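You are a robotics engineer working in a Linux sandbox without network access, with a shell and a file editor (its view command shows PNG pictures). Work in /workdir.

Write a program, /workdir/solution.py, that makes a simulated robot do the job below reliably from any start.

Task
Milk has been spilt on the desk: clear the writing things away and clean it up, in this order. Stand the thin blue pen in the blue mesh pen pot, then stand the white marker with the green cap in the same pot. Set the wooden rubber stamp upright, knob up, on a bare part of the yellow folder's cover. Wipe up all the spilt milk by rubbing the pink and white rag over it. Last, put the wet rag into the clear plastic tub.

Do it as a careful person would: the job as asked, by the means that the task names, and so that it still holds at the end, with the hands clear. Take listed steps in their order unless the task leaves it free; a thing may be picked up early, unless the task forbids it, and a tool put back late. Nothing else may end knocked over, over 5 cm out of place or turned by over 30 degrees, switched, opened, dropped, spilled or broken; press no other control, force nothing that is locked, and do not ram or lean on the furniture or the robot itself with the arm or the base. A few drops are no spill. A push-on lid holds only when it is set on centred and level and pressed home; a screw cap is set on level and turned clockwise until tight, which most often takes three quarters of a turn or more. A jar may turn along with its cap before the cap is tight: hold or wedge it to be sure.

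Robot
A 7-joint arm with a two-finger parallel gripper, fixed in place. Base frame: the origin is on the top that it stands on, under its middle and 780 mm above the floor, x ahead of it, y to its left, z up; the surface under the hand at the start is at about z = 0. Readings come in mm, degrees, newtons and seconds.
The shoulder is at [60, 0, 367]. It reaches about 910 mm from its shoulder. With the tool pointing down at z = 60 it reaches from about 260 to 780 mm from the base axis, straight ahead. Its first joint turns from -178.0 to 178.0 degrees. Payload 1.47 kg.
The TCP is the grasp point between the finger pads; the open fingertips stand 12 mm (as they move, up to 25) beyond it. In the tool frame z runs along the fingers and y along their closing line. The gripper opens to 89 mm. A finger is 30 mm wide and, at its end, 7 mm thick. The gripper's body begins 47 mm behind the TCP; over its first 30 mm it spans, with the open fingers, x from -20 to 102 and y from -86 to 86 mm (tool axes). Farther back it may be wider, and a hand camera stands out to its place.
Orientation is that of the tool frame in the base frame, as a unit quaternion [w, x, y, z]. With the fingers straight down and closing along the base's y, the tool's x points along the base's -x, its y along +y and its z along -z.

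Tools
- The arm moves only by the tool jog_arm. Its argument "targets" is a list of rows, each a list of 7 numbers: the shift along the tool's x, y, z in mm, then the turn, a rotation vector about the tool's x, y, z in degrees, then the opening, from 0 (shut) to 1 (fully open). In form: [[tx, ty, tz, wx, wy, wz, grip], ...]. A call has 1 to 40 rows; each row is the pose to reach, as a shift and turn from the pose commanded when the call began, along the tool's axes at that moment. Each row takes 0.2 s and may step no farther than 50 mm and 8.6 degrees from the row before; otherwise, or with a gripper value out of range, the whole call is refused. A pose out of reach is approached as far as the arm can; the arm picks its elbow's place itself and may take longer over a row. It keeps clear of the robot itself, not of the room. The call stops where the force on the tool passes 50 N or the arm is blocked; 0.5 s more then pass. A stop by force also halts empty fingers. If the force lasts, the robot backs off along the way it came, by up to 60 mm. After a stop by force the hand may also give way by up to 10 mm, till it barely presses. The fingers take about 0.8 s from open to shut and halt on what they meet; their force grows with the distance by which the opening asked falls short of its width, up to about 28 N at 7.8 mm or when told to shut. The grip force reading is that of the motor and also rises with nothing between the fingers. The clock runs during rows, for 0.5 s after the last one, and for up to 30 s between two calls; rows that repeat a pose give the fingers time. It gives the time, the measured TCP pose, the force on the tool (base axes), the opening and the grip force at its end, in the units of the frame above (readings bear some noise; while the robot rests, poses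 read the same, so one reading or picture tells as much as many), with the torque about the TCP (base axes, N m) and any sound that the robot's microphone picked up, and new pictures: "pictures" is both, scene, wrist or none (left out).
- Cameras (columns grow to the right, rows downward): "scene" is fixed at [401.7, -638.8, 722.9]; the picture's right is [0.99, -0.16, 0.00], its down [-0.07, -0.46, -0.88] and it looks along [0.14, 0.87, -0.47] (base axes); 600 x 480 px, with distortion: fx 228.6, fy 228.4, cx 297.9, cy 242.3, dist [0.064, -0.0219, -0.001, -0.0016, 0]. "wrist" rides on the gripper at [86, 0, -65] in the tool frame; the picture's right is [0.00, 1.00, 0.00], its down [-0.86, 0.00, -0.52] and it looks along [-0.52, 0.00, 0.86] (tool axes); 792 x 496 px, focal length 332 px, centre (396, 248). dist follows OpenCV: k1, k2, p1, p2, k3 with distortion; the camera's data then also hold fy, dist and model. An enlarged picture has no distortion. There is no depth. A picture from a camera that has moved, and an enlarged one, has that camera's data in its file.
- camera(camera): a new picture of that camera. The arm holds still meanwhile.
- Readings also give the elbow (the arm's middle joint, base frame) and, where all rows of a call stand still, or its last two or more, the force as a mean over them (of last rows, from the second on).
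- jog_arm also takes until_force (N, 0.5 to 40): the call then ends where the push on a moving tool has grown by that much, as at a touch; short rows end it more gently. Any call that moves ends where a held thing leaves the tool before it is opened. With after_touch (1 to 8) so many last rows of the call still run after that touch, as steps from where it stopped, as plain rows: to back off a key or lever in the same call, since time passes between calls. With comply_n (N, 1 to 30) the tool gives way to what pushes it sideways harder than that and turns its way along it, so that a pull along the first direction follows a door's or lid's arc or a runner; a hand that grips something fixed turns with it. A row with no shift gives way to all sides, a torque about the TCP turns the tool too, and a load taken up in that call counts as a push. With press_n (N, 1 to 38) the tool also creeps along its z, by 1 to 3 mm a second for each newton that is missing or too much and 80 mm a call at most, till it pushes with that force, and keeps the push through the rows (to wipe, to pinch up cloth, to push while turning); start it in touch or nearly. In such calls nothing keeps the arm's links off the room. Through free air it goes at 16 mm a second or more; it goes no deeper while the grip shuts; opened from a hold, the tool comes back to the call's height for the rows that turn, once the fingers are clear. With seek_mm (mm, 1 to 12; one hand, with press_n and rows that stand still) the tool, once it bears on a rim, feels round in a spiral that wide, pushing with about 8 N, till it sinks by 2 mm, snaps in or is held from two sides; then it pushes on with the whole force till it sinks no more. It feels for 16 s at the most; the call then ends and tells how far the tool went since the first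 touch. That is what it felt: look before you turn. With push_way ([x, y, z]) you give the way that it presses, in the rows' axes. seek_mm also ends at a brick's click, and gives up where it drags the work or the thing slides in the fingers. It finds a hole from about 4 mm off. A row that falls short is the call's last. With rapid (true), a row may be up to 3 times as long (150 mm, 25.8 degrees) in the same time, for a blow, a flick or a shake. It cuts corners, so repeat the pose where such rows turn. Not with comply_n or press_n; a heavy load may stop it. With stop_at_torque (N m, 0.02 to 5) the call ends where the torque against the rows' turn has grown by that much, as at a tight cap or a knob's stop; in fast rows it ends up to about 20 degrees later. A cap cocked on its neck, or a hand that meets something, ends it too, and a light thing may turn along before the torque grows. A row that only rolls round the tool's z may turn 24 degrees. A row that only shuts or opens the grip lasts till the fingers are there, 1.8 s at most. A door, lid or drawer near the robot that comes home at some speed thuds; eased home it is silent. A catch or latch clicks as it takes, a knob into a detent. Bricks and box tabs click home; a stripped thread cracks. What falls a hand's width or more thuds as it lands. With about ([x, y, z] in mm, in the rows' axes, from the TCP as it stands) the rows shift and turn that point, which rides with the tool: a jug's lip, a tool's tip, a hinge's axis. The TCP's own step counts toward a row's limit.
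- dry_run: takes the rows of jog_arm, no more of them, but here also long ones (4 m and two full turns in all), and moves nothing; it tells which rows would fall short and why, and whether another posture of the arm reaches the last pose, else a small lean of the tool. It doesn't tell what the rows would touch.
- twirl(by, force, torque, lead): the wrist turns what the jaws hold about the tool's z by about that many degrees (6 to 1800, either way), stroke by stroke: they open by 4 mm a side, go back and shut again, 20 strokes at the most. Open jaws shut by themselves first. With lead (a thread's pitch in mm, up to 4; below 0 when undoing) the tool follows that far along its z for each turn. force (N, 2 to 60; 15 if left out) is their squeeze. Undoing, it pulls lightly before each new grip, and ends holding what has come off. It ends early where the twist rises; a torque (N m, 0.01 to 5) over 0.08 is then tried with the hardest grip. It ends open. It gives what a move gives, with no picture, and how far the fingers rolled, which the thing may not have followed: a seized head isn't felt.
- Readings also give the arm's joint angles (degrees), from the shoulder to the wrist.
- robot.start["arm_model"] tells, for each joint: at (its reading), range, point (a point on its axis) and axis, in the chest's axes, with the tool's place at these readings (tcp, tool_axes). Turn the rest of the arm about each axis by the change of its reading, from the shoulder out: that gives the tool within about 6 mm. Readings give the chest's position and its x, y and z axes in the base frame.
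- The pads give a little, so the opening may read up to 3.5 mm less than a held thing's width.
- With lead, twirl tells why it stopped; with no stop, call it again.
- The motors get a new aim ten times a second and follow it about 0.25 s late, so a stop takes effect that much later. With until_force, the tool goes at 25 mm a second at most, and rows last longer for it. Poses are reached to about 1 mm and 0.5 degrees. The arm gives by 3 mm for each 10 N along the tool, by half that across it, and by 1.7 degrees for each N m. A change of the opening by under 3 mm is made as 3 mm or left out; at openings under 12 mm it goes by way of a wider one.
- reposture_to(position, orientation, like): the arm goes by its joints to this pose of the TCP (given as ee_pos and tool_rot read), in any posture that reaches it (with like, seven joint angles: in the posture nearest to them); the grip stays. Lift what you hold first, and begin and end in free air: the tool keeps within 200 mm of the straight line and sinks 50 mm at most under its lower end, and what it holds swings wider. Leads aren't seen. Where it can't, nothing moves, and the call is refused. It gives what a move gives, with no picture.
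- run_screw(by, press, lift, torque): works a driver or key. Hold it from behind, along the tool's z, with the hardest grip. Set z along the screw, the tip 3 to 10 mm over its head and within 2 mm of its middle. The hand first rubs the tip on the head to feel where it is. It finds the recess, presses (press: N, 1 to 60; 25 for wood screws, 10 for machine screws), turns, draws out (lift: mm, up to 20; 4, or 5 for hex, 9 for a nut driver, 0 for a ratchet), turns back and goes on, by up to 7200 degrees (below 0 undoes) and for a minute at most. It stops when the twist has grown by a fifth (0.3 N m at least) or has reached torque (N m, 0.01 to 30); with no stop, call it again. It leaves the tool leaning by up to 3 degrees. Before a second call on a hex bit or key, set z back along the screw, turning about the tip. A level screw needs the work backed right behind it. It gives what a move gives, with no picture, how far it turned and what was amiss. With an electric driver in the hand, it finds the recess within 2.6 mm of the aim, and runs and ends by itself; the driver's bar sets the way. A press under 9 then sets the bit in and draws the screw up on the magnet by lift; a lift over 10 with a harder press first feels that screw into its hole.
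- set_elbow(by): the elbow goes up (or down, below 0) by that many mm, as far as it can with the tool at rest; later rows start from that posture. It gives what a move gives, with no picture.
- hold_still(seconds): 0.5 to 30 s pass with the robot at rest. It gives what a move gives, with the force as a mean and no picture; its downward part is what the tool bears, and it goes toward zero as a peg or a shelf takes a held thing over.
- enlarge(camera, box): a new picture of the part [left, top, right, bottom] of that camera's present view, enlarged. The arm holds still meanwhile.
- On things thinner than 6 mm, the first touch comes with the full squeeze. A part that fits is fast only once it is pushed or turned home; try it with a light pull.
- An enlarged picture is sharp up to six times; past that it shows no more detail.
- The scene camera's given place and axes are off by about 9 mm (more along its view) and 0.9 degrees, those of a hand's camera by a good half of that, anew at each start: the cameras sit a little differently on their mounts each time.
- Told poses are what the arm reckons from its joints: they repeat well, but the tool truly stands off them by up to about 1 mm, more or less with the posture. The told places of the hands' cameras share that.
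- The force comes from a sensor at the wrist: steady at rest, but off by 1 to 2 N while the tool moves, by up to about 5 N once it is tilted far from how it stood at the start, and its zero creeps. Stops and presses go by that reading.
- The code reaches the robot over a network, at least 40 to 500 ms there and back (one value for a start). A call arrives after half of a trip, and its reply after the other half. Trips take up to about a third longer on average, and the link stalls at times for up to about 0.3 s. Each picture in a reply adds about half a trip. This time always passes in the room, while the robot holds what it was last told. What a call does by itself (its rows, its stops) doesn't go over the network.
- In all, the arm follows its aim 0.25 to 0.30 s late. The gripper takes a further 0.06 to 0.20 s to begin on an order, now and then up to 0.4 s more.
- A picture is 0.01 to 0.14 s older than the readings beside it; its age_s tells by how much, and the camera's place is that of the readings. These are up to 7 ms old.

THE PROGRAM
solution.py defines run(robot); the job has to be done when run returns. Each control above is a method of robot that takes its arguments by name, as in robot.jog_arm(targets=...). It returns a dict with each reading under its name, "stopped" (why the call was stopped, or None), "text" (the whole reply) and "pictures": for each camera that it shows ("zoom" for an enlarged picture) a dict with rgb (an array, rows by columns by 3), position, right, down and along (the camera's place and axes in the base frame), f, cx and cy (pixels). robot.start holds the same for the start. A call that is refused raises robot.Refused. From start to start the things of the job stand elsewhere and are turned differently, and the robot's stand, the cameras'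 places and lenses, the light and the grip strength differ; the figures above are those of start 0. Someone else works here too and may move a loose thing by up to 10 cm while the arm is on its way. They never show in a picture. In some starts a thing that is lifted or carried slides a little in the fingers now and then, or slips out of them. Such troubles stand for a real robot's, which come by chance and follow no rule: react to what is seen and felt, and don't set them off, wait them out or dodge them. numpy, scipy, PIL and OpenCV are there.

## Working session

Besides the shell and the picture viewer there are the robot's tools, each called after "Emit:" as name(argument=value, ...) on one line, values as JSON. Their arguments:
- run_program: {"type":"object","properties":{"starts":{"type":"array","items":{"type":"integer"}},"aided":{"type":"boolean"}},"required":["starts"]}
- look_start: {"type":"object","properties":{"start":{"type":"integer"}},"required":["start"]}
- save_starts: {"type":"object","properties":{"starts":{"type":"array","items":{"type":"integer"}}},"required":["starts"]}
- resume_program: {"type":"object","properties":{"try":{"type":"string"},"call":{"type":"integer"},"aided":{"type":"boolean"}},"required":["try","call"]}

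Start 0 reads:
t: 0.0
ee_pos: [504.6, 2.6, 380.3]
tool_rot: [0.0, 0.0, 1.0, 0.0]
ft_force: [0.0, 0.0, 0.0]
ft_torque: [0.0, 0.0, 0.0]
gripper_width: 88.8
gripper_force: 0.0
joint angles: [89.6, -35.3, -71.6, 113.2, -33.7, 81.1, -152.4]
elbow: [109.2, -156.2, 616.1]
chest position: [0.2, -0.0, 367.1]
chest axes: [[1.0, 0.0, 0.0], [0.0, 1.0, 0.0], [0.0, 0.0, 1.0]]
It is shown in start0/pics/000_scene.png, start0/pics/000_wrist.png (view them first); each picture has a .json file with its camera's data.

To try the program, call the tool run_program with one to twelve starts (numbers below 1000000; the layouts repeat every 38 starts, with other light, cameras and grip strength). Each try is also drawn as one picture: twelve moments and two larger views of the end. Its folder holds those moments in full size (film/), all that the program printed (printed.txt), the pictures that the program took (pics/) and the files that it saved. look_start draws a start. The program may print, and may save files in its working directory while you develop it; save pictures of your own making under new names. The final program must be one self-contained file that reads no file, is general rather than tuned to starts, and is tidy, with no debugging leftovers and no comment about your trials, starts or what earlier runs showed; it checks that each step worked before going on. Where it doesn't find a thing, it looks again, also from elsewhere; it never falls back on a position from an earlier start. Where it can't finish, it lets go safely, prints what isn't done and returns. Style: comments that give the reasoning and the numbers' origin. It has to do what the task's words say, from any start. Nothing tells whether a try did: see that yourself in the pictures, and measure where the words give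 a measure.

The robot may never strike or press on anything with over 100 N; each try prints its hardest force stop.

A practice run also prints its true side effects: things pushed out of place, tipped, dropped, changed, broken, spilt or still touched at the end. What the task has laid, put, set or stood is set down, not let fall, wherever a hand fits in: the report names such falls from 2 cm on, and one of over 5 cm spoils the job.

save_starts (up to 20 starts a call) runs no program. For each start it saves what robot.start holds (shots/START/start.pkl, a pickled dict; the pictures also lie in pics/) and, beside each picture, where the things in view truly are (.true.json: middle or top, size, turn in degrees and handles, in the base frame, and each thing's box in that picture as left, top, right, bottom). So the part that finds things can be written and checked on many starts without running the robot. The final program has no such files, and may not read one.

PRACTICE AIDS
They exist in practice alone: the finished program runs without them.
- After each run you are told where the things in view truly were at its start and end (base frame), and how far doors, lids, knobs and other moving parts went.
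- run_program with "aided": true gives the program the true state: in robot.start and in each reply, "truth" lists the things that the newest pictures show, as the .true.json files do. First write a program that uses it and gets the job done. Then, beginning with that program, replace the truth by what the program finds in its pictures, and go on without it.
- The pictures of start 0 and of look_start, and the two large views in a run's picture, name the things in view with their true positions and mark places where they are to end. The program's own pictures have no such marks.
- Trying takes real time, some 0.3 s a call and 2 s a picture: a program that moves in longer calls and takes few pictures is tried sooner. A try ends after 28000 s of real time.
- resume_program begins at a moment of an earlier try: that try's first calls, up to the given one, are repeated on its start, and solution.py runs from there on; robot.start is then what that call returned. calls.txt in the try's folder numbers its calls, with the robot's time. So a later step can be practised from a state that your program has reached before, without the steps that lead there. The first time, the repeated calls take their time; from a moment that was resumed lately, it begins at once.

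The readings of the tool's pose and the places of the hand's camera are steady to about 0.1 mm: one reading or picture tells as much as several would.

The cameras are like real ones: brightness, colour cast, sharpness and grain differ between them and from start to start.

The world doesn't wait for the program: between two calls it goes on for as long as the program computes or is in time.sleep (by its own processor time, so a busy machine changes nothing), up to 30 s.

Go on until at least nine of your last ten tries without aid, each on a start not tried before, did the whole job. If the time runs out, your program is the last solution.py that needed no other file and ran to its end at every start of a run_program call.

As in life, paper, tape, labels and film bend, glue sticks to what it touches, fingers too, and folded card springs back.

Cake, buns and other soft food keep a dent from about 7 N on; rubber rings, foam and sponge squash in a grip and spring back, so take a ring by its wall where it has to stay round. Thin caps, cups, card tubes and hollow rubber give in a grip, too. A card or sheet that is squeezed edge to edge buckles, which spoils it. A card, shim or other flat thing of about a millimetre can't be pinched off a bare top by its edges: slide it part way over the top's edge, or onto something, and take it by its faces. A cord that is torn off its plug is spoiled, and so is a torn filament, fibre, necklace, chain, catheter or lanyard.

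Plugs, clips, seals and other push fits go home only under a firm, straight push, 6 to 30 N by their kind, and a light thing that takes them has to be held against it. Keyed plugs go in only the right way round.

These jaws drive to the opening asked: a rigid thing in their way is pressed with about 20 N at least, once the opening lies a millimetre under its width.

```bash
cd /workdir; ls -laR . | head -50; cat start0/pics/*.json; nproc; free -g; python3 -c "import numpy, scipy, cv2, PIL; print(numpy.__version__, scipy.__version__, cv2.__version__, PIL.__version__)"; python3 --version; pip list 2>/dev/null
```

```text
.:
total 16
drwxr-xr-x  4 agent agent 4096 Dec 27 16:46 .
drwxr-xr-x 22 root  root  4096 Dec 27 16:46 ..
drwxr-xr-x  2 agent agent 4096 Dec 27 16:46 pics
drwxr-xr-x  3 agent agent 4096 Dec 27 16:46 start0

./pics:
total 8
drwxr-xr-x 2 agent agent 4096 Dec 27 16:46 .
drwxr-xr-x 4 agent agent 4096 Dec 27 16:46 ..

./start0:
total 12
drwxr-xr-x 3 agent agent 4096 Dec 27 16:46 .
drwxr-xr-x 4 agent agent 4096 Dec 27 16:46 ..
drwxr-xr-x 2 agent agent 4096 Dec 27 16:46 pics

./start0/pics:
total 972
drwxr-xr-x 2 agent agent   4096 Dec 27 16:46 .
drwxr-xr-x 3 agent agent   4096 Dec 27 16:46 ..
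-rw-r--r-- 1 agent agent    272 Jan  1  1970 000_scene.json
-rw-r--r-- 1 agent agent 417994 Jan  1  1970 000_scene.png
-rw-r--r-- 1 agent agent    192 Jan  1  1970 000_wrist.json
-rw-r--r-- 1 agent agent 556787 Jan  1  1970 000_wrist.png
{"position": [401.7, -638.8, 722.9], "right": [0.9876, -0.1568, 0.0], "down": [-0.0733, -0.4618, -0.884], "along": [0.1386, 0.873, -0.4676], "f": 228.6, "cx": 297.9, "cy": 242.3, "fy": 228.4, "dist": [0.064, -0.0219, -0.001, -0.0016, 0], "model": "radial", "age_s": 0.066}{"position": [418.3, 3.7, 446.2], "right": [0.0008, 1.0, -0.0003], "down": [0.8557, -0.0006, 0.5174], "along": [0.5174, -0.0006, -0.8557], "f": 332.1, "cx": 396.0, "cy": 248.0, "age_s": 0.026}2
               total        used        free      shared  buff/cache   available
Mem:               3           0           3           0           0           3
Swap:              0           0           0
2.3.5 1.16.1 4.12.0 12.3.0
Python 3.13.15
```

View /workdir/start0/pics/000_scene.png

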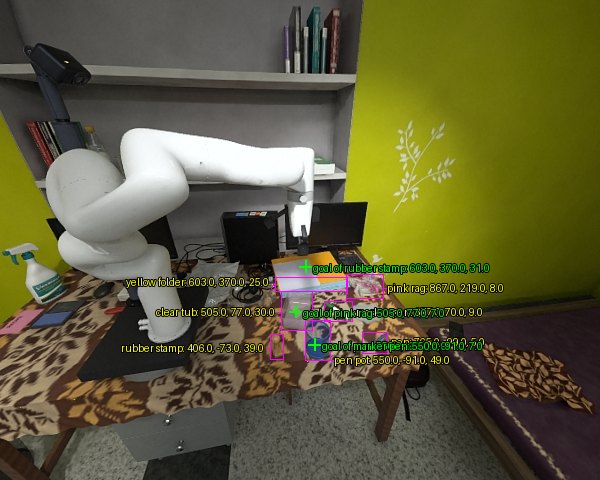

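View /workdir/start0/pics/000_wrist.png

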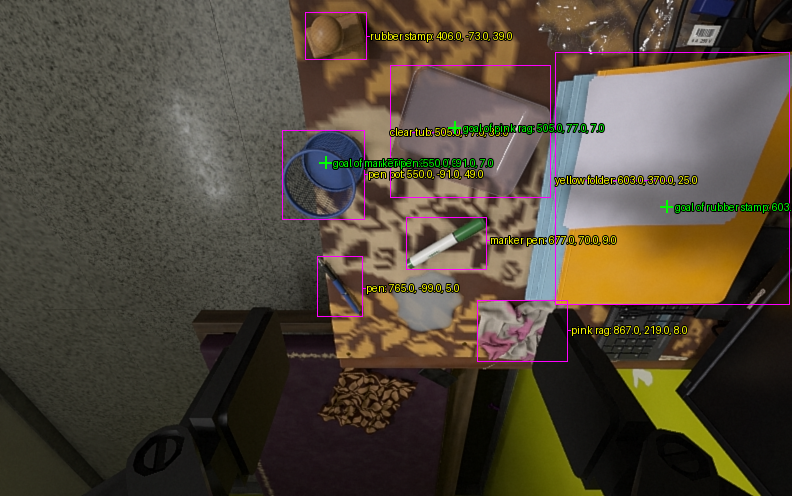

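Emit:
save_starts(starts=[0,1,2,3,4,5,6,7,8,9,10,11,12,13,14,15,16,17,18,19])

```text
shots/0: start.pkl, pics/000_scene.true.json, pics/000_wrist.true.json
shots/1: start.pkl, pics/000_scene.true.json, pics/000_wrist.true.json
shots/2: start.pkl, pics/000_scene.true.json, pics/000_wrist.true.json
shots/3: start.pkl, pics/000_scene.true.json, pics/000_wrist.true.json
shots/4: start.pkl, pics/000_scene.true.json, pics/000_wrist.true.json
shots/5: start.pkl, pics/000_scene.true.json, pics/000_wrist.true.json
shots/6: start.pkl, pics/000_scene.true.json, pics/000_wrist.true.json
shots/7: start.pkl, pics/000_scene.true.json, pics/000_wrist.true.json
shots/8: start.pkl, pics/000_scene.true.json, pics/000_wrist.true.json
shots/9: start.pkl, pics/000_scene.true.json, pics/000_wrist.true.json
shots/10: start.pkl, pics/000_scene.true.json, pics/000_wrist.true.json
shots/11: start.pkl, pics/000_scene.true.json, pics/000_wrist.true.json
shots/12: start.pkl, pics/000_scene.true.json, pics/000_wrist.true.json
shots/13: start.pkl, pics/000_scene.true.json, pics/000_wrist.true.json
shots/14: start.pkl, pics/000_scene.true.json, pics/000_wrist.true.json
shots/15: start.pkl, pics/000_scene.true.json, pics/000_wrist.true.json
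shots/16: start.pkl, pics/000_scene.true.json, pics/000_wrist.true.json
shots/17: start.pkl, pics/000_scene.true.json, pics/000_wrist.true.json
shots/18: start.pkl, pics/000_scene.true.json, pics/000_wrist.true.json
shots/19: start.pkl, pics/000_scene.true.json, pics/000_wrist.true.json
```

```bash
cd /workdir; ls -la shots/0 shots/0/pics; cat shots/0/pics/*true.json; python3 -c "
import pickle
d=pickle.load(open('shots/0/start.pkl','rb'))
for k,v in d.items():
    if k=='pictures':
        for c,p in v.items(): print(c,{a:(b.shape if a=='rgb' else b) for a,b in p.items()})
    else: print(k,repr(v))
"
```

```text
shots/0:
total 2012
drwxr-xr-x  3 agent agent    4096 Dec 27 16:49 .
drwxr-xr-x 22 agent agent    4096 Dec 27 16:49 ..
drwxr-xr-x  2 agent agent    4096 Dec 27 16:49 pics
-rw-r--r--  1 agent agent 2045287 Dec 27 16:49 start.pkl

shots/0/pics:
total 984
drwxr-xr-x 2 agent agent   4096 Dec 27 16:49 .
drwxr-xr-x 3 agent agent   4096 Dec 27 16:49 ..
-rw-r--r-- 1 agent agent    272 Jan  1  1970 000_scene.json
-rw-r--r-- 1 agent agent 419844 Jan  1  1970 000_scene.png
-rw-r--r-- 1 agent agent   1363 Jan  1  1970 000_scene.true.json
-rw-r--r-- 1 agent agent    192 Jan  1  1970 000_wrist.json
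-rw-r--r-- 1 agent agent 558958 Jan  1  1970 000_wrist.png
-rw-r--r-- 1 agent agent   1359 Jan  1  1970 000_wrist.true.json
{"time_s": 0.0, "things": [{"name": "pen", "centre": [765.0, -99.0, 5.0], "size": [142.0, 12.0, 10.0], "yaw": -153.0, "tilt": 0, "foot_top_z": [0.0, 10.0], "box": [362, 332, 387, 353]}, {"name": "pen pot", "centre": [550.0, -91.0, 49.0], "size": [80.0, 80.0, 98.0], "yaw": -139.0, "tilt": 0, "foot_top_z": [0.0, 98.0], "box": [305, 320, 330, 360]}, {"name": "marker pen", "centre": [677.0, 70.0, 9.0], "size": [135.0, 20.0, 18.0], "yaw": 126.0, "tilt": 0, "foot_top_z": [0.0, 18.0], "box": [324, 301, 352, 321]}, {"name": "rubber stamp", "centre": [406.0, -73.0, 39.0], "size": [62.0, 32.0, 78.0], "yaw": -75.0, "tilt": 0, "foot_top_z": [0.0, 78.0], "handles": [[406.0, -73.0, 61.0]], "box": [270, 334, 283, 359]}, {"name": "yellow folder", "centre": [603.0, 370.0, 25.0], "size": [350.0, 249.0, 1.0], "yaw": 6.0, "tilt": 6, "foot_top_z": [11.0, 40.0], "box": [275, 277, 347, 291]}, {"name": "pink rag", "centre": [867.0, 219.0, 8.0], "corners": [[942.0, 296.0, 5.0], [790.0, 297.0, 1.0], [801.0, 137.0, 1.0], [933.0, 173.0, 13.0]], "top_z": 28.0, "own_corners": [[801.0, 137.0, 1.0], [923.0, 185.0, 1.0], [942.0, 296.0, 5.0], [790.0, 297.0, 1.0]], "lies_open": 0.46, "box": [346, 274, 383, 298]}, {"name": "clear tub", "centre": [505.0, 77.0, 30.0], "size": [110.0, 160.0, 60.0], "yaw": -17.0, "tilt": 0, "foot_top_z": [0.0, 60.0], "box": [281, 291, 312, 330]}]}{"time_s": 0.0, "things": [{"name": "pen", "centre": [765.0, -99.0, 5.0], "size": [142.0, 12.0, 10.0], "yaw": -153.0, "tilt": 0, "foot_top_z": [0.0, 10.0], "box": [317, 256, 362, 316]}, {"name": "pen pot", "centre": [550.0, -91.0, 49.0], "size": [80.0, 80.0, 98.0], "yaw": -139.0, "tilt": 0, "foot_top_z": [0.0, 98.0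], "box": [282, 130, 364, 219]}, {"name": "marker pen", "centre": [677.0, 70.0, 9.0], "size": [135.0, 20.0, 18.0], "yaw": 126.0, "tilt": 0, "foot_top_z": [0.0, 18.0], "box": [406, 217, 486, 269]}, {"name": "rubber stamp", "centre": [406.0, -73.0, 39.0], "size": [62.0, 32.0, 78.0], "yaw": -75.0, "tilt": 0, "foot_top_z": [0.0, 78.0], "handles": [[406.0, -73.0, 61.0]], "box": [305, 12, 366, 59]}, {"name": "yellow folder", "centre": [603.0, 370.0, 25.0], "size": [350.0, 249.0, 1.0], "yaw": 6.0, "tilt": 6, "foot_top_z": [11.0, 40.0], "box": [555, 52, 789, 304]}, {"name": "pink rag", "centre": [867.0, 219.0, 8.0], "corners": [[942.0, 296.0, 5.0], [790.0, 297.0, 1.0], [801.0, 137.0, 1.0], [933.0, 173.0, 13.0]], "top_z": 28.0, "own_corners": [[801.0, 137.0, 1.0], [923.0, 185.0, 1.0], [942.0, 296.0, 5.0], [790.0, 297.0, 1.0]], "lies_open": 0.46, "box": [477, 300, 567, 361]}, {"name": "clear tub", "centre": [505.0, 77.0, 30.0], "size": [110.0, 160.0, 60.0], "yaw": -17.0, "tilt": 0, "foot_top_z": [0.0, 60.0], "box": [390, 65, 550, 197]}]}stopped None
text 't: 0.0\nee_pos: [504.6, 2.6, 380.3]\ntool_rot: [0.0, 0.0, 1.0, 0.0]\nft_force: [0.0, 0.0, 0.0]\nft_torque: [0.0, 0.0, 0.0]\ngripper_width: 88.8\ngripper_force: 0.0\njoint angles: [89.6, -35.3, -71.6, 113.2, -33.7, 81.1, -152.4]\nelbow: [109.2, -156.2, 616.1]\nchest position: [0.2, -0.0, 367.1]\nchest axes: [[1.0, 0.0, 0.0], [0.0, 1.0, 0.0], [0.0, 0.0, 1.0]]'
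t 0.0
ee_pos [504.6, 2.6, 380.3]
tool_rot [0.0, 0.0, 1.0, 0.0]
ft_force [0.0, 0.0, 0.0]
ft_torque [0.0, 0.0, 0.0]
gripper_width 88.8
gripper_force 0.0
joint angles [89.6, -35.3, -71.6, 113.2, -33.7, 81.1, -152.4]
elbow [109.2, -156.2, 616.1]
chest position [0.2, -0.0, 367.1]
chest axes [[1.0, 0.0, 0.0], [0.0, 1.0, 0.0], [0.0, 0.0, 1.0]]
scene {'position': array([ 401.7, -638.8,  722.9]), 'right': array([ 0.9876, -0.1568,  0.    ]), 'down': array([-0.0733, -0.4618, -0.884 ]), 'along': array([ 0.1386,  0.873 , -0.4676]), 'f': 228.6, 'cx': 297.9, 'cy': 242.3, 'fy': 228.4, 'dist': array([ 0.064 , -0.0219, -0.001 , -0.0016,  0.    ]), 'model': 'radial', 'age_s': 0.066, 'rgb': (480, 600, 3)}
wrist {'position': array([418.3,   3.7, 446.2]), 'right': array([ 8.e-04,  1.e+00, -3.e-04]), 'down': array([ 8.557e-01, -6.000e-04,  5.174e-01]), 'along': array([ 5.174e-01, -6.000e-04, -8.557e-01]), 'f': 332.1, 'cx': 396.0, 'cy': 248.0, 'age_s': 0.026, 'rgb': (496, 792, 3)}
arm_model {'at': [89.59, -35.28, -71.56, 113.16, -33.67, 81.14, -152.37], 'range': [[-175.0, 175.0], [-116.0, 118.0], [-175.0, 175.0], [-3.0, 181.0], [-175.0, 175.0], [-95.0, 178.0], [-175.0, 175.0]], 'point': [[60.0, 0.0, 0.0], [60.0, 0.0, 0.0], [58.8, -169.2, 239.2], [108.7, -156.0, 248.8], [437.2, -32.5, 260.1], [437.2, -32.5, 260.1], [504.6, 2.8, 163.2]], 'axis': [[0.0, 0.0, 1.0], [-1.0, 0.0072, 0.0], [-0.0042, -0.5776, 0.8163], [-0.3108, 0.7766, 0.548], [0.8755, 0.4584, -0.1531], [-0.4638, 0.8859, 0.0001], [0.0007, 0.0005, -1.0]], 'slides': [False, False, False, False, False, False, False], 'tcp': [504.7, 2.8, 13.4], 'tool_axes': [[-1.0, 0.0, -0.0007], [0.0, 1.0, 0.0005], [0.0007, 0.0005, -1.0]]}
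```

Emit:
save_starts(starts=[20,21,22,23,24,25,26,27,28,29,30,31,32,33,34,35,36,37])

```text
shots/20: start.pkl, pics/000_scene.true.json, pics/000_wrist.true.json
shots/21: start.pkl, pics/000_scene.true.json, pics/000_wrist.true.json
shots/22: start.pkl, pics/000_scene.true.json, pics/000_wrist.true.json
shots/23: start.pkl, pics/000_scene.true.json, pics/000_wrist.true.json
shots/24: start.pkl, pics/000_scene.true.json, pics/000_wrist.true.json
shots/25: start.pkl, pics/000_scene.true.json, pics/000_wrist.true.json
shots/26: start.pkl, pics/000_scene.true.json, pics/000_wrist.true.json
shots/27: start.pkl, pics/000_scene.true.json, pics/000_wrist.true.json
shots/28: start.pkl, pics/000_scene.true.json, pics/000_wrist.true.json
shots/29: start.pkl, pics/000_scene.true.json, pics/000_wrist.true.json
shots/30: start.pkl, pics/000_scene.true.json, pics/000_wrist.true.json
shots/31: start.pkl, pics/000_scene.true.json, pics/000_wrist.true.json
shots/32: start.pkl, pics/000_scene.true.json, pics/000_wrist.true.json
shots/33: start.pkl, pics/000_scene.true.json, pics/000_wrist.true.json
shots/34: start.pkl, pics/000_scene.true.json, pics/000_wrist.true.json
shots/35: start.pkl, pics/000_scene.true.json, pics/000_wrist.true.json
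shots/36: start.pkl, pics/000_scene.true.json, pics/000_wrist.true.json
shots/37: start.pkl, pics/000_scene.true.json, pics/000_wrist.true.json
```

View /workdir/shots/0/pics/000_wrist.png

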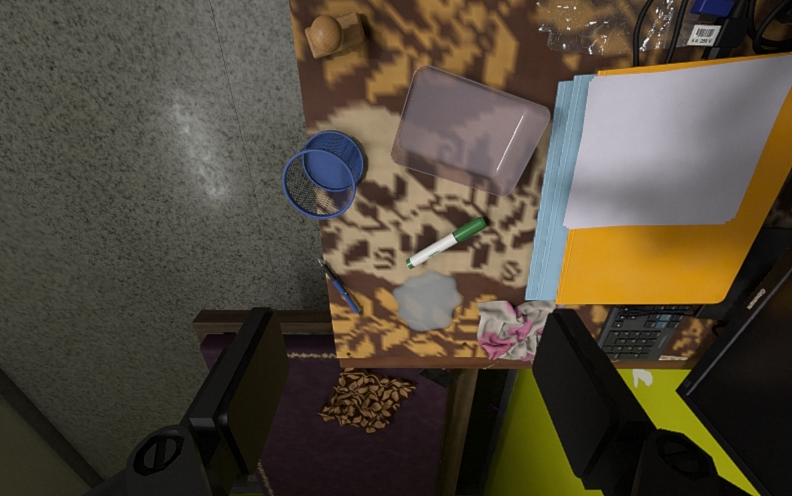

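```bash
cd /workdir; mkdir -p dev tmp; cat > dev/mont.py <<'E'
import sys,cv2,numpy as np
def mont(ims,cols,out,labels=None,scale=1.0):
    ims=[cv2.resize(i,None,fx=scale,fy=scale,interpolation=cv2.INTER_AREA if scale<1 else cv2.INTER_CUBIC) if scale!=1 else i.copy() for i in ims]
    h=max(i.shape[0] for i in ims); w=max(i.shape[1] for i in ims)
    rows=(len(ims)+cols-1)//cols
    M=np.zeros((rows*h,cols*w,3),np.uint8)
    for k,i in enumerate(ims):
        if i.ndim==2: i=cv2.cvtColor(i,cv2.COLOR_GRAY2BGR)
        if labels: cv2.putText(i,str(labels[k]),(4,16),0,0.55,(0,255,255),2)
        M[k//cols*h:k//cols*h+i.shape[0],k%cols*w:k%cols*w+i.shape[1]]=i
    cv2.imwrite(out,M)
E
python3 - <<'E'
import sys; sys.path.insert(0,'dev')
from mont import *
for b in range(0,38,12):
    ids=list(range(b,min(b+12,38)))
    mont([cv2.imread(f'shots/{i}/pics/000_wrist.png')[:420,150:] for i in ids],3,f'tmp/m{b}.png',ids)
import json,pickle
for i in range(38):
    d=pickle.load(open(f'shots/{i}/start.pkl','rb'))
    th={}
    for c in('scene','wrist'):
        for t in json.load(open(f'shots/{i}/pics/000_{c}.true.json'))['things']: th[t['name']]=t
    print(i,d['ee_pos'],' | '.join(f"{n[:6]} {[int(x) for x in t['centre']]} {t.get('yaw','')}" for n,t in th.items()))
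E
```

```text
0 [504.6, 2.6, 380.3] pen [765, -99, 5] -153.0 | pen po [550, -91, 49] -139.0 | marker [677, 70, 9] 126.0 | rubber [406, -73, 39] -75.0 | yellow [603, 370, 25] 6.0 | pink r [867, 219, 8]  | clear  [505, 77, 30] -17.0
1 [462.5, -25.2, 313.1] pen [776, -81, 5] -13.0 | pen po [451, -81, 49] -82.0 | marker [575, 7, 9] -108.0 | rubber [248, -3, 39] -13.0 | yellow [553, 370, 25] 6.0 | pink r [817, 219, 8]  | clear  [391, 68, 30] 84.0
2 [367.9, 133.6, 352.1] pen [634, -106, 5] -22.0 | pen po [580, 38, 49] 176.0 | marker [665, 96, 9] 85.0 | rubber [162, 88, 39] 162.0 | yellow [553, 370, 25] 6.0 | pink r [817, 219, 8]  | clear  [316, 43, 30] 1.0 | near l [267, 259, 20] 125.0 | near p [246, 236, 6]  | crumpl [262, 246, 4]  | video  [446, 307, 4]  | near v [319, 337, 8] -98.0 | top pa [485, 339, 26]  | middle [485, 340, 26]  | bottom [487, 338, 25]  | near l [232, 304, 9] -84.0
3 [51.5, -394.0, 332.1] pen [455, -582, 5] 124.0 | pen po [405, -429, 49] -155.0 | marker [477, -357, 9] -22.0 | rubber [81, -177, 39] -45.0 | yellow [653, -129, 25] -39.0 | pink r [732, -423, 8]  | clear  [205, -266, 30] -69.0
4 [170.5, -393.2, 326.3] pen [549, -658, 5] 147.0 | pen po [402, -412, 49] -88.0 | marker [489, -498, 9] -110.0 | rubber [107, -182, 39] 62.0 | yellow [688, -164, 25] -39.0 | pink r [768, -458, 8]  | clear  [467, -296, 30] 45.0
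5 [477.5, 89.1, 367.9] pen [599, 2, 5] -173.0 | pen po [443, -87, 49] 39.0 | marker [633, 115, 9] 179.0 | rubber [172, -59, 39] 11.0 | yellow [553, 370, 25] 6.0 | pink r [817, 219, 8]  | clear  [403, 74, 30] 99.0 | top pa [485, 339, 26]  | bottom [487, 338, 25]  | middle [485, 340, 26]  | video  [446, 307, 4]  | lower  [562, 324, 16]  | lower  [563, 323, 14] 4.0 | upper  [555, 339, 21]  | upper  [556, 338, 19] 4.0 | near l [267, 259, 20] 125.0
6 [381.7, 197.5, 403.3] pen [576, -79, 5] 37.0 | pen po [445, -74, 49] -86.0 | marker [587, 120, 9] -135.0 | rubber [256, -46, 39] -20.0 | yellow [553, 370, 25] 6.0 | pink r [817, 219, 8]  | clear  [450, 70, 30] 0.0 | near l [267, 259, 20] 125.0 | top pa [485, 339, 26]  | middle [485, 340, 26]  | bottom [487, 338, 25]  | video  [446, 307, 4]  | crumpl [262, 246, 4]  | near p [246, 236, 6]  | near v [319, 337, 8] -98.0 | far le [351, 349, 9] -92.0
7 [171.7, -422.6, 379.1] pen [502, -581, 5] -56.0 | pen po [247, -371, 49] -14.0 | marker [546, -420, 9] 45.0 | rubber [173, -73, 39] -152.0 | yellow [688, -164, 25] -39.0 | pink r [768, -458, 8]  | clear  [403, -304, 30] -45.0
8 [506.5, -13.5, 404.7] pen [665, -95, 5] 0.0 | pen po [567, -13, 49] 10.0 | marker [639, 17, 9] 92.0 | rubber [175, 91, 39] -118.0 | yellow [553, 370, 25] 6.0 | pink r [817, 219, 8]  | clear  [450, 70, 30] 0.0
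9 [468.6, 48.4, 326.1] pen [594, -110, 5] 6.0 | pen po [641, -20, 49] -39.0 | marker [664, 125, 9] 142.0 | rubber [227, 82, 39] -101.0 | yellow [603, 370, 25] 6.0 | pink r [867, 219, 8]  | clear  [500, 70, 30] 0.0 | near l [317, 259, 20] 125.0 | near p [296, 236, 6]  | crumpl [312, 246, 4]  | video  [496, 307, 4]  | top pa [535, 339, 26]  | bottom [537, 338, 25]  | middle [535, 340, 26]  | lower  [612, 324, 16]  | near v [369, 337, 8] -98.0
10 [235.0, -388.6, 330.7] pen [516, -602, 5] -22.0 | pen po [393, -408, 49] 31.0 | marker [495, -328, 9] -96.0 | rubber [296, -380, 39] -142.0 | yellow [653, -129, 25] -39.0 | pink r [732, -422, 8]  | clear  [368, -269, 30] -45.0
11 [392.7, -245.1, 363.0] pen [664, -119, 5] -8.0 | pen po [523, -95, 49] -176.0 | marker [626, 48, 9] -32.0 | rubber [205, 108, 39] -23.0 | yellow [553, 370, 25] 6.0 | pink r [817, 219, 8]  | clear  [364, -45, 30] 156.0
12 [437.6, -161.9, 413.2] pen [843, -79, 5] 14.0 | pen po [679, 15, 49] -65.0 | marker [656, 133, 9] -150.0 | rubber [376, 13, 39] 99.0 | yellow [603, 370, 25] 6.0 | pink r [867, 219, 8]  | clear  [500, 70, 30] 0.0
13 [405.8, 69.9, 377.4] pen [759, -83, 5] 62.0 | pen po [605, 15, 49] 17.0 | marker [591, 130, 9] 27.0 | rubber [240, -99, 39] 160.0 | yellow [603, 370, 25] 6.0 | pink r [867, 219, 8]  | clear  [398, 71, 30] 103.0 | near p [296, 236, 6]  | near l [317, 259, 20] 125.0 | crumpl [312, 246, 4] 
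14 [348.6, 306.4, 411.6] pen [759, -103, 5] 13.0 | pen po [583, -53, 49] 30.0 | marker [638, 123, 9] -145.0 | rubber [333, 17, 39] -107.0 | yellow [603, 370, 25] 6.0 | pink r [867, 219, 8]  | clear  [451, 29, 30] -177.0 | comput [325, 544, 145] -5.0 | small  [255, 315, 18]  | near l [317, 259, 20] 125.0 | near v [369, 337, 8] -98.0 | near l [282, 304, 9] -84.0 | far le [401, 349, 9] -92.0 | crumpl [312, 246, 4]  | near p [296, 236, 6]  | far po [354, 420, 6] 
15 [427.6, -177.0, 382.7] pen [738, -109, 5] -20.0 | pen po [597, 0, 49] -172.0 | marker [580, 75, 9] 175.0 | rubber [369, -62, 39] -57.0 | yellow [553, 370, 25] 6.0 | pink r [817, 219, 8]  | clear  [396, 76, 30] -84.0
16 [446.4, 122.8, 329.0] pen [702, -39, 5] 11.0 | pen po [491, -77, 49] 20.0 | marker [625, 134, 9] -22.0 | rubber [198, 29, 39] 30.0 | yellow [553, 370, 25] 6.0 | pink r [817, 219, 8]  | clear  [450, 70, 30] 0.0 | video  [446, 307, 4]  | top pa [485, 339, 26]  | bottom [487, 338, 25]  | middle [485, 340, 26]  | near l [267, 259, 20] 125.0 | lower  [562, 324, 16]  | lower  [563, 323, 14] 4.0 | upper  [555, 339, 21]  | upper  [556, 338, 19] 4.0
17 [413.5, -176.7, 390.8] pen [710, -85, 5] -174.0 | pen po [606, -8, 49] -90.0 | marker [612, 72, 9] -167.0 | rubber [229, 1, 39] 122.0 | yellow [553, 370, 25] 6.0 | pink r [817, 219, 8]  | clear  [426, 49, 30] -10.0
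18 [460.2, -49.6, 387.3] pen [684, -102, 5] 159.0 | pen po [488, -84, 49] -126.0 | marker [593, 86, 9] 95.0 | rubber [197, -19, 39] 115.0 | yellow [603, 370, 25] 6.0 | pink r [867, 219, 8]  | clear  [500, 70, 30] 0.0
19 [471.4, 27.9, 405.2] pen [502, -589, 5] -40.0 | pen po [226, -353, 49] 49.0 | marker [533, -378, 9] 133.0 | rubber [155, -184, 39] -118.0 | yellow [653, -129, 25] -39.0 | pink r [732, -422, 8]  | clear  [359, -385, 30] -41.0 | comput [579, 191, 145] -50.0 | near v [464, 13, 8] -143.0 | far le [495, -2, 9] -137.0 | small  [367, 78, 18]  | far le [533, 74, 20] 105.0 | far po [512, 82, 6]  | near l [379, 52, 9] -129.0 | near l [372, -6, 20] 80.0 | docume [707, 354, 474] -48.0
20 [391.7, -133.4, 378.9] pen [821, -83, 5] 67.0 | pen po [623, 21, 49] -15.0 | marker [605, 95, 9] 0.0 | rubber [353, -74, 39] 24.0 | yellow [553, 370, 25] 6.0 | pink r [817, 219, 8]  | clear  [450, 70, 30] 0.0
21 [368.3, -269.3, 343.5] pen [687, -86, 5] -61.0 | pen po [414, -69, 49] -1.0 | marker [492, 109, 9] -81.0 | rubber [553, -38, 39] 49.0 | yellow [553, 370, 25] 6.0 | pink r [817, 219, 8]  | clear  [348, 74, 30] 89.0
22 [355.0, 296.8, 398.9] pen [735, -91, 5] 162.0 | pen po [474, -77, 49] -7.0 | marker [629, 85, 9] -47.0 | rubber [364, -41, 39] 101.0 | yellow [553, 370, 25] 6.0 | pink r [817, 219, 8]  | clear  [470, 87, 30] -74.0 | comput [275, 544, 145] -5.0 | near v [319, 337, 8] -98.0 | far le [351, 349, 9] -92.0 | top pa [485, 339, 26]  | middle [485, 340, 26]  | bottom [487, 338, 25]  | near l [267, 259, 20] 125.0 | video  [446, 307, 4]  | near l [232, 304, 9] -84.0
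23 [381.8, 88.4, 410.9] pen [805, -41, 5] 162.0 | pen po [641, -38, 49] -173.0 | marker [588, 103, 9] -77.0 | rubber [174, 9, 39] 106.0 | yellow [553, 370, 25] 6.0 | pink r [817, 219, 8]  | clear  [339, -19, 30] -14.0 | near l [267, 259, 20] 125.0
24 [370.5, 127.3, 327.2] pen [827, -62, 5] -30.0 | pen po [526, -84, 49] 28.0 | marker [698, 37, 9] 62.0 | rubber [340, -50, 39] 23.0 | yellow [603, 370, 25] 6.0 | pink r [867, 219, 8]  | clear  [302, 61, 30] -87.0 | near p [296, 236, 6]  | near l [317, 259, 20] 125.0 | crumpl [312, 246, 4]  | near l [282, 304, 9] -84.0 | small  [255, 315, 18]  | near v [369, 337, 8] -98.0 | video  [496, 307, 4]  | far le [401, 349, 9] -92.0 | top pa [535, 339, 26] 
25 [224.8, 290.0, 405.6] pen [668, -74, 5] 111.0 | pen po [530, -74, 49] -21.0 | marker [644, 113, 9] -57.0 | rubber [429, -83, 39] 70.0 | yellow [553, 370, 25] 6.0 | pink r [817, 219, 8]  | clear  [276, 68, 30] 101.0 | comput [275, 544, 145] -5.0 | small  [205, 315, 18]  | near l [232, 304, 9] -84.0 | near l [267, 259, 20] 125.0 | near p [246, 236, 6]  | crumpl [262, 246, 4]  | far vi [167, 365, 7] 68.0 | near v [319, 337, 8] -98.0 | large  [61, 333, 25] 
26 [370.1, -35.0, 384.0] pen [646, -43, 5] -105.0 | pen po [500, -88, 49] 136.0 | marker [557, 101, 9] -90.0 | rubber [220, -38, 39] -39.0 | yellow [553, 370, 25] 6.0 | pink r [817, 219, 8]  | clear  [450, 70, 30] 0.0
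27 [411.3, 340.6, 331.5] pen [747, -76, 5] 146.0 | pen po [605, -65, 49] 0.0 | marker [713, 102, 9] 77.0 | rubber [345, -20, 39] -10.0 | yellow [603, 370, 25] 6.0 | pink r [867, 219, 8]  | clear  [500, 70, 30] 0.0 | comput [325, 544, 145] -5.0 | far le [401, 349, 9] -92.0 | near v [369, 337, 8] -98.0 | middle [535, 340, 26]  | top pa [535, 339, 26]  | bottom [537, 338, 25]  | far le [375, 429, 20] 150.0 | far po [354, 420, 6]  | video  [496, 307, 4] 
28 [294.7, 376.5, 378.1] pen [569, 435, 5] -153.0 | pen po [405, 432, 49] -59.0 | marker [262, 453, 9] -143.0 | rubber [163, 158, 39] 51.0 | yellow [129, 653, 25] 51.0 | pink r [423, 732, 8]  | clear  [281, 270, 30] -10.0
29 [402.3, 350.9, 384.5] pen [715, -95, 5] 0.0 | pen po [605, -65, 49] 0.0 | marker [706, 46, 9] 100.0 | rubber [397, 77, 39] 169.0 | yellow [603, 370, 25] 6.0 | pink r [867, 219, 8]  | clear  [268, 13, 30] -93.0 | comput [325, 544, 145] -5.0 | far le [401, 349, 9] -92.0 | near v [369, 337, 8] -98.0 | middle [535, 340, 26]  | top pa [535, 339, 26]  | far le [375, 429, 20] 150.0 | bottom [537, 338, 25]  | far po [354, 420, 6]  | near l [317, 259, 20] 125.0
30 [454.9, 279.6, 320.2] pen [784, -108, 5] 165.0 | pen po [464, -85, 49] -176.0 | marker [623, 33, 9] -61.0 | rubber [220, 71, 39] -45.0 | yellow [553, 370, 25] 6.0 | pink r [817, 219, 8]  | clear  [450, 70, 30] 0.0 | top pa [485, 339, 26]  | middle [485, 340, 26]  | bottom [487, 338, 25]  | video  [446, 307, 4]  | upper  [555, 339, 21]  | yellow [553, 371, 27]  | upper  [556, 338, 19] 4.0 | lower  [562, 324, 16]  | lower  [563, 323, 14] 4.0
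31 [202.7, -440.9, 311.1] pen [441, -549, 5] 118.0 | pen po [284, -420, 49] -118.0 | marker [462, -384, 9] 70.0 | rubber [185, -145, 39] -166.0 | yellow [653, -129, 25] -39.0 | pink r [732, -422, 8]  | clear  [352, -271, 30] -125.0
32 [405.4, 190.9, 383.4] pen [720, -67, 5] 145.0 | pen po [553, 7, 49] 159.0 | marker [555, 95, 9] 0.0 | rubber [292, -84, 39] 85.0 | yellow [503, 370, 25] 6.0 | pink r [767, 219, 8]  | clear  [355, 42, 30] -71.0 | top pa [435, 339, 26]  | middle [435, 340, 26]  | bottom [437, 338, 25]  | video  [396, 307, 4]  | upper  [505, 339, 21]  | lower  [512, 324, 16]  | upper  [506, 338, 19] 4.0 | lower  [513, 323, 14] 4.0 | yellow [503, 371, 27] 
33 [405.2, 274.5, 383.2] pen [564, 53, 5] -95.0 | pen po [455, -100, 49] 98.0 | marker [667, 132, 9] -170.0 | rubber [262, 73, 39] 111.0 | yellow [553, 370, 25] 6.0 | pink r [817, 219, 8]  | clear  [452, 59, 30] 5.0 | top pa [485, 339, 26]  | middle [485, 340, 26]  | bottom [487, 338, 25]  | comput [275, 544, 145] -5.0 | video  [446, 307, 4]  | far le [351, 349, 9] -92.0 | near v [319, 337, 8] -98.0 | near l [267, 259, 20] 125.0 | yellow [553, 371, 27] 
34 [369.2, 99.5, 409.5] pen [687, -113, 5] -165.0 | pen po [395, -82, 49] 61.0 | marker [654, -43, 9] 14.0 | rubber [295, -47, 39] -102.0 | yellow [503, 370, 25] 6.0 | pink r [767, 219, 8]  | clear  [400, 70, 30] 0.0
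35 [457.8, -70.5, 335.6] pen [697, -78, 5] 130.0 | pen po [416, -83, 49] 53.0 | marker [574, 94, 9] -44.0 | rubber [157, -10, 39] 82.0 | yellow [553, 370, 25] 6.0 | pink r [817, 219, 8]  | clear  [450, 70, 30] 0.0
36 [461.2, -45.4, 365.1] pen [650, -22, 5] -4.0 | pen po [530, -88, 49] -92.0 | marker [613, 111, 9] 124.0 | rubber [389, -37, 39] 173.0 | yellow [553, 370, 25] 6.0 | pink r [817, 219, 8]  | clear  [478, 90, 30] 175.0
37 [458.7, 62.8, 394.0] pen [615, -95, 5] 0.0 | pen po [403, -82, 49] 175.0 | marker [590, 40, 9] -77.0 | rubber [264, 8, 39] -17.0 | yellow [503, 370, 25] 6.0 | pink r [767, 219, 8]  | clear  [423, 71, 30] -172.0
```

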